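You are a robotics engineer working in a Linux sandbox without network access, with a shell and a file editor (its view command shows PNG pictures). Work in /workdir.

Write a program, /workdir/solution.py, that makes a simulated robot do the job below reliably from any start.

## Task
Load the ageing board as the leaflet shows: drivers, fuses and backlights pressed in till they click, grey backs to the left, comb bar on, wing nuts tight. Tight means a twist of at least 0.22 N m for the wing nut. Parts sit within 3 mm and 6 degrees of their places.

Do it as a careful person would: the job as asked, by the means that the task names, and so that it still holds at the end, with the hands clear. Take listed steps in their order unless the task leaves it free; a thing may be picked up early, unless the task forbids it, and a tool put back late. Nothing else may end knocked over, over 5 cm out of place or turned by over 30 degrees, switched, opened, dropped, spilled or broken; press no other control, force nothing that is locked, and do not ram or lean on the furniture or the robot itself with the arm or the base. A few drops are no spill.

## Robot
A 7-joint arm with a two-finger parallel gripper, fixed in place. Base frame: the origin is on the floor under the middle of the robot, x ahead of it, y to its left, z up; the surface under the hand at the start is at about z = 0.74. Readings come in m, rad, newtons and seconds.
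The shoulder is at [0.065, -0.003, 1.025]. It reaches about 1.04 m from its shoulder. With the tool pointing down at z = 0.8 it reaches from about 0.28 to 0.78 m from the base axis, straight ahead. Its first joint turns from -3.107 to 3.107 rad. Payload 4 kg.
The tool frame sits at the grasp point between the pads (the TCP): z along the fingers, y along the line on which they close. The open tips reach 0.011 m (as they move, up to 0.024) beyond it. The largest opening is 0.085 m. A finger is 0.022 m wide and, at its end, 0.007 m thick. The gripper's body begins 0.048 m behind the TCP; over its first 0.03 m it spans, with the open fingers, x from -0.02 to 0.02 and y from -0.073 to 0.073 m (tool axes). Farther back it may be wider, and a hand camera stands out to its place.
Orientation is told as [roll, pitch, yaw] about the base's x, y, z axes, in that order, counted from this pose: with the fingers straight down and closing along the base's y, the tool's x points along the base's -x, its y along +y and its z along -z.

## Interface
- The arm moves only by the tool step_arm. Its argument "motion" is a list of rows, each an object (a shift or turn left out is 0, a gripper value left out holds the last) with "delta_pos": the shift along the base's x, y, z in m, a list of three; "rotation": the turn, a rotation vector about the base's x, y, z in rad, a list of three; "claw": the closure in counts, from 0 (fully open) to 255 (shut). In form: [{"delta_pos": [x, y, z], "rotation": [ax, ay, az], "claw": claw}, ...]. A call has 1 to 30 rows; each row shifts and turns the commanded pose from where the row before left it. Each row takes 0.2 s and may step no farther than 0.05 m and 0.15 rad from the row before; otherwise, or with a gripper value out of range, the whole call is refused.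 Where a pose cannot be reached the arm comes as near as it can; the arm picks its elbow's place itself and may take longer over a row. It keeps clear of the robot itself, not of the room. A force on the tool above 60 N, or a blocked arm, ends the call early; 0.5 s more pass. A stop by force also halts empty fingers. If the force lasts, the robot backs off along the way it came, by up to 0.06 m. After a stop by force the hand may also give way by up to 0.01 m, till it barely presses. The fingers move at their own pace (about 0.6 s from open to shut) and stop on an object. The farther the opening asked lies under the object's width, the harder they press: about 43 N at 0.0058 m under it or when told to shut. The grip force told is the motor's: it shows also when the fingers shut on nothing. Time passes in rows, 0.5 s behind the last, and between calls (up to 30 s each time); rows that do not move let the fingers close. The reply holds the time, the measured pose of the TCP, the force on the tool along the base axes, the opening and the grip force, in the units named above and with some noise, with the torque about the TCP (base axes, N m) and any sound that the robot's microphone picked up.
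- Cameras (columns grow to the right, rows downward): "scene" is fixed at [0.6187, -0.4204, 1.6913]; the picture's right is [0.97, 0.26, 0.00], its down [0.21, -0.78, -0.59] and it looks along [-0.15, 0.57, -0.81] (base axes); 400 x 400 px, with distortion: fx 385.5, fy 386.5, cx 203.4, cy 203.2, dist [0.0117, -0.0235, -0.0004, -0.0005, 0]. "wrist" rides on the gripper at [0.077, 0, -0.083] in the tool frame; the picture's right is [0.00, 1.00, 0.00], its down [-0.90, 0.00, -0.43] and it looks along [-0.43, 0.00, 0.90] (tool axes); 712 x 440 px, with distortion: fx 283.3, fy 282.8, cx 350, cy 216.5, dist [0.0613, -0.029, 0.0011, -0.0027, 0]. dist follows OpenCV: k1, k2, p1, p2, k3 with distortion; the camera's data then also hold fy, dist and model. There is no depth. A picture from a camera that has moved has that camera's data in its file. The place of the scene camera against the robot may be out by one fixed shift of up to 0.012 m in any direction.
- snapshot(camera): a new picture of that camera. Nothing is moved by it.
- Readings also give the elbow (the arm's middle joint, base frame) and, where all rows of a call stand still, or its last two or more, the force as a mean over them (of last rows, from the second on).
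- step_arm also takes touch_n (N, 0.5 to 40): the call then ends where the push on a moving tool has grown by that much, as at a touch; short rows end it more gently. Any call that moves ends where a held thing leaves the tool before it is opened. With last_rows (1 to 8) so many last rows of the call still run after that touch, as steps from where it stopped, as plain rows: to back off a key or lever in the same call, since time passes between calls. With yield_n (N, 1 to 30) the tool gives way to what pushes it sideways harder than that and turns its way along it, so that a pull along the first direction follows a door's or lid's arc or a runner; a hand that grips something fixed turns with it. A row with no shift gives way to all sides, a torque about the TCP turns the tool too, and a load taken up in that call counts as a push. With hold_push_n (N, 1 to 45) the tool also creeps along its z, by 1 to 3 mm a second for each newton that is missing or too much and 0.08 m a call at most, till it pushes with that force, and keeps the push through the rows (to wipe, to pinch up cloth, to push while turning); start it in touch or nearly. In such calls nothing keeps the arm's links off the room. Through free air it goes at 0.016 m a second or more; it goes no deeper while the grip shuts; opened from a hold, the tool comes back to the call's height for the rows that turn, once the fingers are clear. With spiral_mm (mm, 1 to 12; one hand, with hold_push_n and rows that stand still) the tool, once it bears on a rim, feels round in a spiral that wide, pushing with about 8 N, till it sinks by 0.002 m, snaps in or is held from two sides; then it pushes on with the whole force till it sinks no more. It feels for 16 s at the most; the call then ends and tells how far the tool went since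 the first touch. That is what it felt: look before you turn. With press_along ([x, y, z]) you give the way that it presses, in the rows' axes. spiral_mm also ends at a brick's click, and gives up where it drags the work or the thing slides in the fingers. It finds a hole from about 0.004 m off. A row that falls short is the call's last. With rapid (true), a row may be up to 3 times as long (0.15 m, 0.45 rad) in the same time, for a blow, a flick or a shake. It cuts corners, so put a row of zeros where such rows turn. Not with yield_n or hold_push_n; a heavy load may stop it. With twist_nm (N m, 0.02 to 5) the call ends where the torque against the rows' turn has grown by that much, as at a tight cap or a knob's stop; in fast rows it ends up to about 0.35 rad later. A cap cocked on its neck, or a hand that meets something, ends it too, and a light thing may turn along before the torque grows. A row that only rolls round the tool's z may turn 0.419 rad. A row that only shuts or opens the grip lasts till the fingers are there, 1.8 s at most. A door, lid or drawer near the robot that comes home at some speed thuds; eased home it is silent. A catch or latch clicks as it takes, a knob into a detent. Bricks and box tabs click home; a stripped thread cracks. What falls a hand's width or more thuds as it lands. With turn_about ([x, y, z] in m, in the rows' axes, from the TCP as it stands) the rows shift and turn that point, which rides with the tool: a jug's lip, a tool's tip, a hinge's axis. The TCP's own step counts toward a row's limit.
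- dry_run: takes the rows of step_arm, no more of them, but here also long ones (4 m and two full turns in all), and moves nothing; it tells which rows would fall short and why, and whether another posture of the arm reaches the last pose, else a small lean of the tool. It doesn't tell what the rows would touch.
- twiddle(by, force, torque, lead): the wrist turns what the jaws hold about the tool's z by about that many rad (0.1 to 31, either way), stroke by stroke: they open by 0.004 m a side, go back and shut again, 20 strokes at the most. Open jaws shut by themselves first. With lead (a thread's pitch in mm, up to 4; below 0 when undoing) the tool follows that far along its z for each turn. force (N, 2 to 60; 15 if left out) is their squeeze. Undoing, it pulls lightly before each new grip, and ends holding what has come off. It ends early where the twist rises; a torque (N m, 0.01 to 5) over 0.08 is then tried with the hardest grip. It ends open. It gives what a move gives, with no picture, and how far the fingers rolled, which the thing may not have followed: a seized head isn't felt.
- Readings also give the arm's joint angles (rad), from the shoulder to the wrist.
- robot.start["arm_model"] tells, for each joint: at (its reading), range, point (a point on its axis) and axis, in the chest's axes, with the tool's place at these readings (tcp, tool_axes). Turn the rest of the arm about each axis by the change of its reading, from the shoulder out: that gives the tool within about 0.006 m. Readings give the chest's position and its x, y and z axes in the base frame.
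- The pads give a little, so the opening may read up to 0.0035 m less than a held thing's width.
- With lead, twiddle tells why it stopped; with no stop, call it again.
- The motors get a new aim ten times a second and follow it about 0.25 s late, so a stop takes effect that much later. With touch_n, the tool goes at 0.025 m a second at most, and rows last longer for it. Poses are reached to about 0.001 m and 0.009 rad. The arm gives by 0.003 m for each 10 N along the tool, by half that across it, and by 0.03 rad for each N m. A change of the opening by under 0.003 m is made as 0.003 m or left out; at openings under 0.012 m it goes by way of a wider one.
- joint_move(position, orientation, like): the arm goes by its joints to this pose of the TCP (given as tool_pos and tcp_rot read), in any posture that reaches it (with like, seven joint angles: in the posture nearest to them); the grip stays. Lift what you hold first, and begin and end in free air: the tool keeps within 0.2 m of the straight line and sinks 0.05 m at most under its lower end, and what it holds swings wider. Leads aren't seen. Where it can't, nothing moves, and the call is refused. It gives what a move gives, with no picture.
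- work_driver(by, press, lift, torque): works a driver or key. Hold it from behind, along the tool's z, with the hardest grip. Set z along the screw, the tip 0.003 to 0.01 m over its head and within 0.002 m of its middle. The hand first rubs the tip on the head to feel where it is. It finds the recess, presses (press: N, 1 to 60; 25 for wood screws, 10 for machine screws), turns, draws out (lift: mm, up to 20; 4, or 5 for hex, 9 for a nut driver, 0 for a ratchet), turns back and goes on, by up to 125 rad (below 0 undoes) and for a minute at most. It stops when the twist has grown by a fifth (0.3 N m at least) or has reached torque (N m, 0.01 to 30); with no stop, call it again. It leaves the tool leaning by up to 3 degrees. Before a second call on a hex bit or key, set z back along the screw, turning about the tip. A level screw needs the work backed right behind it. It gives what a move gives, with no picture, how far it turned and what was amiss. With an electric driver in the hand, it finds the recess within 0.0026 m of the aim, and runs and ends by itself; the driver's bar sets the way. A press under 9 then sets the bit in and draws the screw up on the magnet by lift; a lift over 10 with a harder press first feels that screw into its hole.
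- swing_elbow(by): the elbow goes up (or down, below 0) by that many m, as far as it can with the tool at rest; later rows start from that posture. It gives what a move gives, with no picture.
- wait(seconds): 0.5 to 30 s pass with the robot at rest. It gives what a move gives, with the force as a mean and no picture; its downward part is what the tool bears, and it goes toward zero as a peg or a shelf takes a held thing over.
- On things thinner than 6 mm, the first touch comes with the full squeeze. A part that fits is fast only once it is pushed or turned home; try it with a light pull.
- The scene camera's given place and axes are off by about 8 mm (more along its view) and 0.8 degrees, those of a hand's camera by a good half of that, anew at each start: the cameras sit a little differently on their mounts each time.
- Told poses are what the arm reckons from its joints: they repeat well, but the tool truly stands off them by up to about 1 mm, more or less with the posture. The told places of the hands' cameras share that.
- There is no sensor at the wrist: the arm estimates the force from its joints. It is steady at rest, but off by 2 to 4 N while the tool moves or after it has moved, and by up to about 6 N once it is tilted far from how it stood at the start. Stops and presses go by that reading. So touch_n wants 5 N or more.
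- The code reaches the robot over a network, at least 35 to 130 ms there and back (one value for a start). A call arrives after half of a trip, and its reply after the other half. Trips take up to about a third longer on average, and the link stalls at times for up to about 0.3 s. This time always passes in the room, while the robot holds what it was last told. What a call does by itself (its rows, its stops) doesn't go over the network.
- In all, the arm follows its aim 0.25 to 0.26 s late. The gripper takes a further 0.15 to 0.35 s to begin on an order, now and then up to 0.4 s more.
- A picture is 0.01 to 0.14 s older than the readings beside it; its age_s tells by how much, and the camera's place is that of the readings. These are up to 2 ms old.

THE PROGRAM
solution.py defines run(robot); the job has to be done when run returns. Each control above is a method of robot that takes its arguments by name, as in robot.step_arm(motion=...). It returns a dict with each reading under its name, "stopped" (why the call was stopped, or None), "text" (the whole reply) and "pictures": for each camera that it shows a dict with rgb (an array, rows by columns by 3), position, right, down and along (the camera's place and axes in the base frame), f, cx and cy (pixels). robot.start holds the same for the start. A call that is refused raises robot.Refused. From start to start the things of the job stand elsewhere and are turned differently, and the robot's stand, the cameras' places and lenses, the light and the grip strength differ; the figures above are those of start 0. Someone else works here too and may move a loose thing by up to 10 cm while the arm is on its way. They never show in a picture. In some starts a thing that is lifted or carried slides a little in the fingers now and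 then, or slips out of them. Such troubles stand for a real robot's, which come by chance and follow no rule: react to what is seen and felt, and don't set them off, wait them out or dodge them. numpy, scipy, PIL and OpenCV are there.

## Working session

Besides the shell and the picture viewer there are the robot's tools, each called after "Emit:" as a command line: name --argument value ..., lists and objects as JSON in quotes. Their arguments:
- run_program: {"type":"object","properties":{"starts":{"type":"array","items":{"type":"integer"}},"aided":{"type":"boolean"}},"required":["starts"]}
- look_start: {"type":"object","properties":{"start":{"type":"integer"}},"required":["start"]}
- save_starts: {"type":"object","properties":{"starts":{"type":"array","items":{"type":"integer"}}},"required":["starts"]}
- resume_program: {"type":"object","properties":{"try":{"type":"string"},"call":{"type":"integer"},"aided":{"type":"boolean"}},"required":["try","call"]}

Start 0 reads:
time_s: 0.0
tool_pos: [0.2199, 0.3052, 1.1254]
tcp_rot: [0.0, 0.0, 0.002]
contact_force: [0.0, 0.0, 0.0]
wrist_torque: [0.0, 0.0, 0.0]
width: 0.0853
grasp_force: 0.1
joint angles: [1.07, 0.072, -0.014, 1.529, 0.0, 1.539, 2.058]
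elbow: [0.079, 0.0238, 1.4439]
chest position: [-0.0001, -0.0001, 1.0249]
chest axes: [[1.0, 0.0, 0.0], [0.0, 1.0, 0.0], [0.0, 0.0, 1.0]]
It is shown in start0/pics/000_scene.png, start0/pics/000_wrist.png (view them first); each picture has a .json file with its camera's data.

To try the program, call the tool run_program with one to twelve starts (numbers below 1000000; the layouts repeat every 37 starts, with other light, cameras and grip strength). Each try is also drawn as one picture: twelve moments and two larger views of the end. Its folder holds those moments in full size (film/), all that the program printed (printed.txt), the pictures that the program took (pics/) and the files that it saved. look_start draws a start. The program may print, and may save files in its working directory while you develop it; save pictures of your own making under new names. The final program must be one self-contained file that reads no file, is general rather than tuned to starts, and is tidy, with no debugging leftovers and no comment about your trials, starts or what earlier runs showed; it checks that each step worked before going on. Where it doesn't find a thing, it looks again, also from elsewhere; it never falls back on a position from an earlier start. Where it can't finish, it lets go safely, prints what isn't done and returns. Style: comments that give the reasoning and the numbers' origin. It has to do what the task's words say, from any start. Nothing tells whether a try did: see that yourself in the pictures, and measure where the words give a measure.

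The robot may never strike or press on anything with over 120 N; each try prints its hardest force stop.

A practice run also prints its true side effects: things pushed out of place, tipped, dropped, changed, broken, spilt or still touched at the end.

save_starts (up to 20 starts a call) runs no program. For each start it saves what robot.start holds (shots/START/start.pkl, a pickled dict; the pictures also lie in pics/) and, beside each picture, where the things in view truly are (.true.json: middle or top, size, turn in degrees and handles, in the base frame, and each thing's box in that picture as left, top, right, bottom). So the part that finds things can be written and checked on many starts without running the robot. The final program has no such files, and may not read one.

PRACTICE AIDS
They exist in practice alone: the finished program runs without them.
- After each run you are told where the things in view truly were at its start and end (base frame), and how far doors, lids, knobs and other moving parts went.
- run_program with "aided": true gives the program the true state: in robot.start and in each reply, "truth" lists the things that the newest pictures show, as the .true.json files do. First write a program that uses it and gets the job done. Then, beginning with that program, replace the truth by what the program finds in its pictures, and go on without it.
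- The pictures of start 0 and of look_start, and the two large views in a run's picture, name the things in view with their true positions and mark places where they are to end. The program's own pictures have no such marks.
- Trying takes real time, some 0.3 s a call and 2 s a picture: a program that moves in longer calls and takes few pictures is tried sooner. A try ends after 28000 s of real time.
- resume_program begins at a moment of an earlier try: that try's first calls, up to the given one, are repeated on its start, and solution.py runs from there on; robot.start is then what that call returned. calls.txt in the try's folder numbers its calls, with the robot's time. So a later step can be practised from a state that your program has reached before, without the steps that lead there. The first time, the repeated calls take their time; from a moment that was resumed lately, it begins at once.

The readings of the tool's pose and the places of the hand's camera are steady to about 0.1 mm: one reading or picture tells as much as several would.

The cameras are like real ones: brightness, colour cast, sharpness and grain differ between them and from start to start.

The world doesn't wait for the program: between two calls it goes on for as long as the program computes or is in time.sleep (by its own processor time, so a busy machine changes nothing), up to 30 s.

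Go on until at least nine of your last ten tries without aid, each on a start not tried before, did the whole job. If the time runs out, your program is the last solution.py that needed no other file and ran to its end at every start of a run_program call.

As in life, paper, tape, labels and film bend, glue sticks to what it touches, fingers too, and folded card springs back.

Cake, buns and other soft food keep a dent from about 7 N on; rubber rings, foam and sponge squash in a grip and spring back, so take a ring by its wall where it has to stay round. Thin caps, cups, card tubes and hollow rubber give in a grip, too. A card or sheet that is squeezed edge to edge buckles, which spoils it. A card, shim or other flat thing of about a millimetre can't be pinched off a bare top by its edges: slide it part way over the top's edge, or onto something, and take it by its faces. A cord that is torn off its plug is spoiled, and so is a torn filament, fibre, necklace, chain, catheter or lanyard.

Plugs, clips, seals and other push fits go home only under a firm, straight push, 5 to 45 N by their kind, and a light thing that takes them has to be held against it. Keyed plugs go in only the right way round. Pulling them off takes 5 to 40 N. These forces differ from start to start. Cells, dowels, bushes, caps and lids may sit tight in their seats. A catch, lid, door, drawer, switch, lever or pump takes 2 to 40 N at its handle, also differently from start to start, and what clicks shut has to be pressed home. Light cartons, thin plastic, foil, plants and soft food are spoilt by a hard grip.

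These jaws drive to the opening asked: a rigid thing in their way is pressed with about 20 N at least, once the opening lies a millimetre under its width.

```bash
cd /workdir && ls -laR . | head -50 && cat start0/pics/*.json
```

```text
.:
total 16
drwxr-xr-x  4 agent agent 4096 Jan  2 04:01 .
drwxr-xr-x 22 root  root  4096 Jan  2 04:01 ..
drwxr-xr-x  2 agent agent 4096 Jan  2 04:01 pics
drwxr-xr-x  3 agent agent 4096 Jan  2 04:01 start0

./pics:
total 8
drwxr-xr-x 2 agent agent 4096 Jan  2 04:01 .
drwxr-xr-x 4 agent agent 4096 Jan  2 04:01 ..

./start0:
total 12
drwxr-xr-x 3 agent agent 4096 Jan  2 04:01 .
drwxr-xr-x 4 agent agent 4096 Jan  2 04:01 ..
drwxr-xr-x 2 agent agent 4096 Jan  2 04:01 pics

./start0/pics:
total 680
drwxr-xr-x 2 agent agent   4096 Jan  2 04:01 .
drwxr-xr-x 3 agent agent   4096 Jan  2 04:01 ..
-rw-r--r-- 1 agent agent    278 Jan  1  1970 000_scene.json
-rw-r--r-- 1 agent agent 264332 Jan  1  1970 000_scene.png
-rw-r--r-- 1 agent agent    271 Jan  1  1970 000_wrist.json
-rw-r--r-- 1 agent agent 413304 Jan  1  1970 000_wrist.png
{"position": [0.6187, -0.4204, 1.6913], "right": [0.9667, 0.2558, 0.0], "down": [0.2067, -0.7811, -0.5893], "along": [-0.1507, 0.5697, -0.8079], "f": 385.5, "cx": 203.4, "cy": 203.2, "fy": 386.5, "dist": [0.0117, -0.0235, -0.0004, -0.0005, 0], "model": "radial", "age_s": 0.074}{"position": [0.1433, 0.3046, 1.2077], "right": [-0.0006, 1.0, 0.002], "down": [0.9027, -0.0003, 0.4302], "along": [0.4302, 0.002, -0.9027], "f": 283.3, "cx": 350.0, "cy": 216.5, "fy": 282.8, "dist": [0.0613, -0.029, 0.0011, -0.0027, 0], "model": "radial", "age_s": 0.03}
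```

View /workdir/start0/pics/000_scene.png

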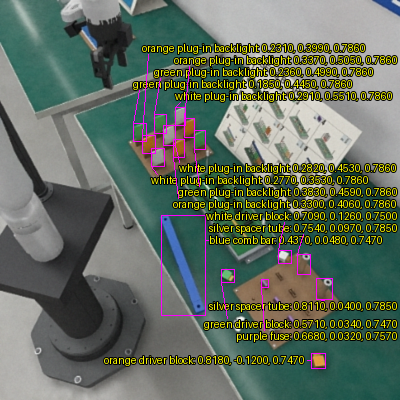

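View /workdir/start0/pics/000_wrist.png

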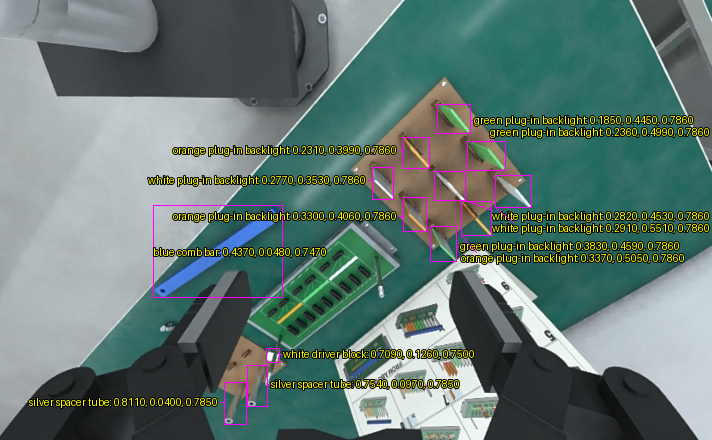

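Emit:
save_starts --starts '[0,1,2,3,4,5,6,7,8,9,10,11]'

```text
shots/0: start.pkl, pics/000_scene.true.json, pics/000_wrist.true.json
shots/1: start.pkl, pics/000_scene.true.json, pics/000_wrist.true.json
shots/2: start.pkl, pics/000_scene.true.json, pics/000_wrist.true.json
shots/3: start.pkl, pics/000_scene.true.json, pics/000_wrist.true.json
shots/4: start.pkl, pics/000_scene.true.json, pics/000_wrist.true.json
shots/5: start.pkl, pics/000_scene.true.json, pics/000_wrist.true.json
shots/6: start.pkl, pics/000_scene.true.json, pics/000_wrist.true.json
shots/7: start.pkl, pics/000_scene.true.json, pics/000_wrist.true.json
shots/8: start.pkl, pics/000_scene.true.json, pics/000_wrist.true.json
shots/9: start.pkl, pics/000_scene.true.json, pics/000_wrist.true.json
shots/10: start.pkl, pics/000_scene.true.json, pics/000_wrist.true.json
shots/11: start.pkl, pics/000_scene.true.json, pics/000_wrist.true.json
```

```bash
cd /workdir && nproc && free -g && python3 -c "import numpy, scipy, cv2, PIL, sys; print(sys.version, numpy.__version__, scipy.__version__, cv2.__version__)"; pip list 2>/dev/null | head -50
```

```text
2
               total        used        free      shared  buff/cache   available
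Mem:               3           0           3           0           0           3
Swap:              0           0           0
3.13.15 (main, Aug  5 2026, 12:25:43) [GCC 15.3.0] 2.3.5 1.16.1 4.12.0
```

```bash
cd /workdir && ls -R shots/0; cat shots/0/pics/000_scene.true.json; echo; cat shots/0/pics/000_wrist.true.json; python3 -c "
import pickle
d=pickle.load(open('shots/0/start.pkl','rb'))
for k,v in d.items():
    if k=='pictures':
        for c,p in v.items():
            print(c,{a:(b if a!='rgb' else b.shape) for a,b in p.items()})
    else: print(k,':',v)
"
```

```text
shots/0:
pics
start.pkl

shots/0/pics:
000_scene.json
000_scene.png
000_scene.true.json
000_wrist.json
000_wrist.png
000_wrist.true.json
{"time_s": 0.0, "things": [{"name": "blue comb bar", "centre": [0.437, 0.048, 0.747], "size": [0.306, 0.024, 0.014], "yaw": -55.0, "tilt": 0, "foot_top_z": [0.74, 0.754], "box": [161, 215, 205, 315]}, {"name": "silver spacer tube", "centre": [0.754, 0.097, 0.785], "size": [0.018, 0.018, 0.082], "yaw": -45.0, "tilt": 0, "foot_top_z": [0.744, 0.826], "box": [297, 254, 310, 274]}, {"name": "silver spacer tube", "centre": [0.811, 0.04, 0.785], "size": [0.018, 0.018, 0.082], "yaw": -45.0, "tilt": 0, "foot_top_z": [0.744, 0.826], "box": [316, 278, 332, 299]}, {"name": "white plug-in backlight", "centre": [0.282, 0.453, 0.786], "size": [0.003, 0.038, 0.085], "yaw": -45.0, "tilt": 2, "foot_top_z": [0.744, 0.829], "box": [163, 125, 175, 145]}, {"name": "white plug-in backlight", "centre": [0.291, 0.551, 0.786], "size": [0.003, 0.038, 0.085], "yaw": -45.0, "tilt": 2, "foot_top_z": [0.744, 0.829], "box": [175, 107, 185, 125]}, {"name": "white plug-in backlight", "centre": [0.277, 0.353, 0.786], "size": [0.003, 0.038, 0.085], "yaw": -45.0, "tilt": 2, "foot_top_z": [0.744, 0.829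], "box": [151, 148, 164, 166]}, {"name": "green plug-in backlight", "centre": [0.185, 0.445, 0.786], "size": [0.003, 0.038, 0.085], "yaw": -45.0, "tilt": 2, "foot_top_z": [0.744, 0.829], "box": [133, 123, 146, 141]}, {"name": "green plug-in backlight", "centre": [0.383, 0.459, 0.786], "size": [0.003, 0.038, 0.085], "yaw": -45.0, "tilt": 2, "foot_top_z": [0.744, 0.829], "box": [194, 130, 205, 149]}, {"name": "green plug-in backlight", "centre": [0.236, 0.499, 0.786], "size": [0.003, 0.038, 0.085], "yaw": -45.0, "tilt": 2, "foot_top_z": [0.744, 0.829], "box": [154, 114, 166, 133]}, {"name": "orange plug-in backlight", "centre": [0.337, 0.505, 0.786], "size": [0.003, 0.038, 0.085], "yaw": -45.0, "tilt": 2, "foot_top_z": [0.744, 0.829], "box": [184, 118, 194, 137]}, {"name": "orange plug-in backlight", "centre": [0.33, 0.406, 0.786], "size": [0.003, 0.038, 0.085], "yaw": -45.0, "tilt": 2, "foot_top_z": [0.744, 0.829], "box": [173, 139, 184, 157]}, {"name": "orange plug-in backlight", "centre": [0.231, 0.399, 0.786], "size": [0.003, 0.038, 0.085], "yaw": -45.0, "tilt": 2, "foot_top_z": [0.744, 0.829], "box": [142, 135, 155, 153]}, {"name": "green driver block", "centre": [0.571, 0.034, 0.747], "size": [0.024, 0.014, 0.03], "yaw": -110.0, "tilt": 90, "foot_top_z": [0.74, 0.754], "box": [221, 269, 234, 282]}, {"name": "orange driver block", "centre": [0.818, -0.12, 0.747], "size": [0.024, 0.014, 0.03], "yaw": 20.0, "tilt": 90, "foot_top_z": [0.74, 0.754], "box": [311, 353, 325, 368]}, {"name": "white driver block", "centre": [0.709, 0.126, 0.75], "size": [0.024, 0.014, 0.03], "yaw": -110.0, "tilt": 99, "foot_top_z": [0.74, 0.76], "box": [278, 250, 291, 263]}, {"name": "purple fuse", "centre": [0.668, 0.032, 0.757], "size": [0.019, 0.005, 0.02], "yaw": -45.0, "tilt": 8, "foot_top_z":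 [0.747, 0.767], "box": [261, 279, 268, 287]}]}
{"time_s": 0.0, "things": [{"name": "blue comb bar", "centre": [0.437, 0.048, 0.747], "size": [0.306, 0.024, 0.014], "yaw": -55.0, "tilt": 0, "foot_top_z": [0.74, 0.754], "box": [153, 205, 282, 297]}, {"name": "silver spacer tube", "centre": [0.754, 0.097, 0.785], "size": [0.018, 0.018, 0.082], "yaw": -45.0, "tilt": 0, "foot_top_z": [0.744, 0.826], "box": [247, 365, 267, 406]}, {"name": "silver spacer tube", "centre": [0.811, 0.04, 0.785], "size": [0.018, 0.018, 0.082], "yaw": -45.0, "tilt": 0, "foot_top_z": [0.744, 0.826], "box": [224, 382, 246, 424]}, {"name": "white plug-in backlight", "centre": [0.282, 0.453, 0.786], "size": [0.003, 0.038, 0.085], "yaw": -45.0, "tilt": 2, "foot_top_z": [0.744, 0.829], "box": [434, 171, 465, 200]}, {"name": "white plug-in backlight", "centre": [0.291, 0.551, 0.786], "size": [0.003, 0.038, 0.085], "yaw": -45.0, "tilt": 2, "foot_top_z": [0.744, 0.829], "box": [495, 175, 531, 207]}, {"name": "white plug-in backlight", "centre": [0.277, 0.353, 0.786], "size": [0.003, 0.038, 0.085], "yaw": -45.0, "tilt": 2, "foot_top_z": [0.744, 0.829], "box": [372, 167, 393, 199]}, {"name": "green plug-in backlight", "centre": [0.185, 0.445, 0.786], "size": [0.003, 0.038, 0.085], "yaw": -45.0, "tilt": 2, "foot_top_z": [0.744, 0.829], "box": [437, 104, 470, 133]}, {"name": "green plug-in backlight", "centre": [0.383, 0.459, 0.786], "size": [0.003, 0.038, 0.085], "yaw": -45.0, "tilt": 2, "foot_top_z": [0.744, 0.829], "box": [430, 226, 456, 261]}, {"name": "green plug-in backlight", "centre": [0.236, 0.499, 0.786], "size": [0.003, 0.038, 0.085], "yaw": -45.0, "tilt": 2, "foot_top_z": [0.744, 0.829], "box": [467, 141, 505, 170]}, {"name": "orange plug-in backlight", "centre": [0.337, 0.505, 0.786], "size": [0.003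, 0.038, 0.085], "yaw": -45.0, "tilt": 2, "foot_top_z": [0.744, 0.829], "box": [461, 201, 491, 235]}, {"name": "orange plug-in backlight", "centre": [0.33, 0.406, 0.786], "size": [0.003, 0.038, 0.085], "yaw": -45.0, "tilt": 2, "foot_top_z": [0.744, 0.829], "box": [403, 197, 426, 231]}, {"name": "orange plug-in backlight", "centre": [0.231, 0.399, 0.786], "size": [0.003, 0.038, 0.085], "yaw": -45.0, "tilt": 2, "foot_top_z": [0.744, 0.829], "box": [403, 137, 429, 168]}, {"name": "green driver block", "centre": [0.571, 0.034, 0.747], "size": [0.024, 0.014, 0.03], "yaw": -110.0, "tilt": 90, "foot_top_z": [0.74, 0.754]}, {"name": "orange driver block", "centre": [0.818, -0.12, 0.747], "size": [0.024, 0.014, 0.03], "yaw": 20.0, "tilt": 90, "foot_top_z": [0.74, 0.754]}, {"name": "white driver block", "centre": [0.709, 0.126, 0.75], "size": [0.024, 0.014, 0.03], "yaw": -110.0, "tilt": 99, "foot_top_z": [0.74, 0.76], "box": [266, 348, 279, 362]}, {"name": "purple fuse", "centre": [0.668, 0.032, 0.757], "size": [0.019, 0.005, 0.02], "yaw": -45.0, "tilt": 8, "foot_top_z": [0.747, 0.767]}]}stopped : None
text : time_s: 0.0
tool_pos: [0.2199, 0.3052, 1.1254]
tcp_rot: [0.0, 0.0, 0.002]
contact_force: [0.0, 0.0, 0.0]
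wrist_torque: [0.0, 0.0, 0.0]
width: 0.0853
grasp_force: 0.1
joint angles: [1.07, 0.072, -0.014, 1.529, 0.0, 1.539, 2.058]
elbow: [0.079, 0.0238, 1.4439]
chest position: [-0.0001, -0.0001, 1.0249]
chest axes: [[1.0, 0.0, 0.0], [0.0, 1.0, 0.0], [0.0, 0.0, 1.0]]
time_s : 0.0
tool_pos : [0.2199, 0.3052, 1.1254]
tcp_rot : [0.0, 0.0, 0.002]
contact_force : [0.0, 0.0, 0.0]
wrist_torque : [0.0, 0.0, 0.0]
width : 0.0853
grasp_force : 0.1
joint angles : [1.07, 0.072, -0.014, 1.529, 0.0, 1.539, 2.058]
elbow : [0.079, 0.0238, 1.4439]
chest position : [-0.0001, -0.0001, 1.0249]
chest axes : [[1.0, 0.0, 0.0], [0.0, 1.0, 0.0], [0.0, 0.0, 1.0]]
scene {'position': array([ 0.6187, -0.4204,  1.6913]), 'right': array([0.9667, 0.2558, 0.    ]), 'down': array([ 0.2067, -0.7811, -0.5893]), 'along': array([-0.1507,  0.5697, -0.8079]), 'f': 385.5, 'cx': 203.4, 'cy': 203.2, 'fy': 386.5, 'dist': array([ 0.0117, -0.0235, -0.0004, -0.0005,  0.    ]), 'model': 'radial', 'age_s': 0.074, 'rgb': (400, 400, 3)}
wrist {'position': array([0.1433, 0.3046, 1.2077]), 'right': array([-6.e-04,  1.e+00,  2.e-03]), 'down': array([ 9.027e-01, -3.000e-04,  4.302e-01]), 'along': array([ 0.4302,  0.002 , -0.9027]), 'f': 283.3, 'cx': 350.0, 'cy': 216.5, 'fy': 282.8, 'dist': array([ 0.0613, -0.029 ,  0.0011, -0.0027,  0.    ]), 'model': 'radial', 'age_s': 0.03, 'rgb': (440, 712, 3)}
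arm_model : {'at': [1.07076, 0.07208, -0.01449, 1.52943, 0.00052, 1.53955, 2.05757], 'range': [[-3.05433, 3.05433], [-2.19911, 2.19911], [-3.05433, 3.05433], [0.03491, 2.53073], [-3.05433, 3.05433], [-2.04204, 2.04204], [-3.05433, 3.05433]], 'point': [[0.06, 0.0, -0.1284], [0.0647, -0.0026, 0.0], [0.0776, 0.0077, 0.2098], [0.0792, 0.024, 0.4197], [0.1708, 0.2112, 0.4133], [0.2201, 0.3049, 0.41], [0.2199, 0.3051, 0.2425]], 'axis': [[0.0, 0.0, 1.0], [-0.8775, 0.4795, 0.0], [-0.0346, -0.0633, -0.9974], [-0.8844, 0.4667, 0.001], [-0.4665, -0.884, 0.0308], [-0.8844, 0.4667, 0.0006], [0.0003, -0.0007, 1.0]], 'slides': [False, False, False, False, False, False, False], 'tcp': [0.2198, 0.3052, 0.1005], 'tool_axes': [[-1.0, -0.0012, 0.0003], [-0.0012, 1.0, 0.0007], [-0.0003, 0.0007, -1.0]]}
```

```bash
cd /workdir && mkdir -p v && python3 -c "
import cv2,numpy as np
for s in [0]:
    a=cv2.imread(f'shots/{s}/pics/000_scene.png'); b=cv2.imread(f'shots/{s}/pics/000_wrist.png')
    cv2.imwrite('v/a.png',cv2.resize(a,None,fx=3,fy=3,interpolation=cv2.INTER_CUBIC))
    cv2.imwrite('v/b.png',cv2.resize(b,None,fx=2.2,fy=2.2,interpolation=cv2.INTER_CUBIC))
ims=[cv2.imread(f'shots/{s}/pics/000_scene.png') for s in range(12)]
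print([i.shape for i in ims])
cv2.imwrite('v/c.png',np.vstack([np.hstack(ims[i*4:i*4+4]) for i in range(3)]))
ims=[cv2.imread(f'shots/{s}/pics/000_wrist.png') for s in range(12)]
print([i.shape for i in ims])
cv2.imwrite('v/d.png',np.vstack([np.hstack(ims[i*3:i*3+3]) for i in range(4)]))
"
```

```text
[(400, 400, 3), (400, 400, 3), (400, 400, 3), (400, 400, 3), (400, 400, 3), (400, 400, 3), (400, 400, 3), (400, 400, 3), (400, 400, 3), (400, 400, 3), (400, 400, 3), (400, 400, 3)]
[(440, 712, 3), (440, 712, 3), (440, 712, 3), (440, 712, 3), (440, 712, 3), (440, 712, 3), (440, 712, 3), (440, 712, 3), (440, 712, 3), (440, 712, 3), (440, 712, 3), (440, 712, 3)]
```

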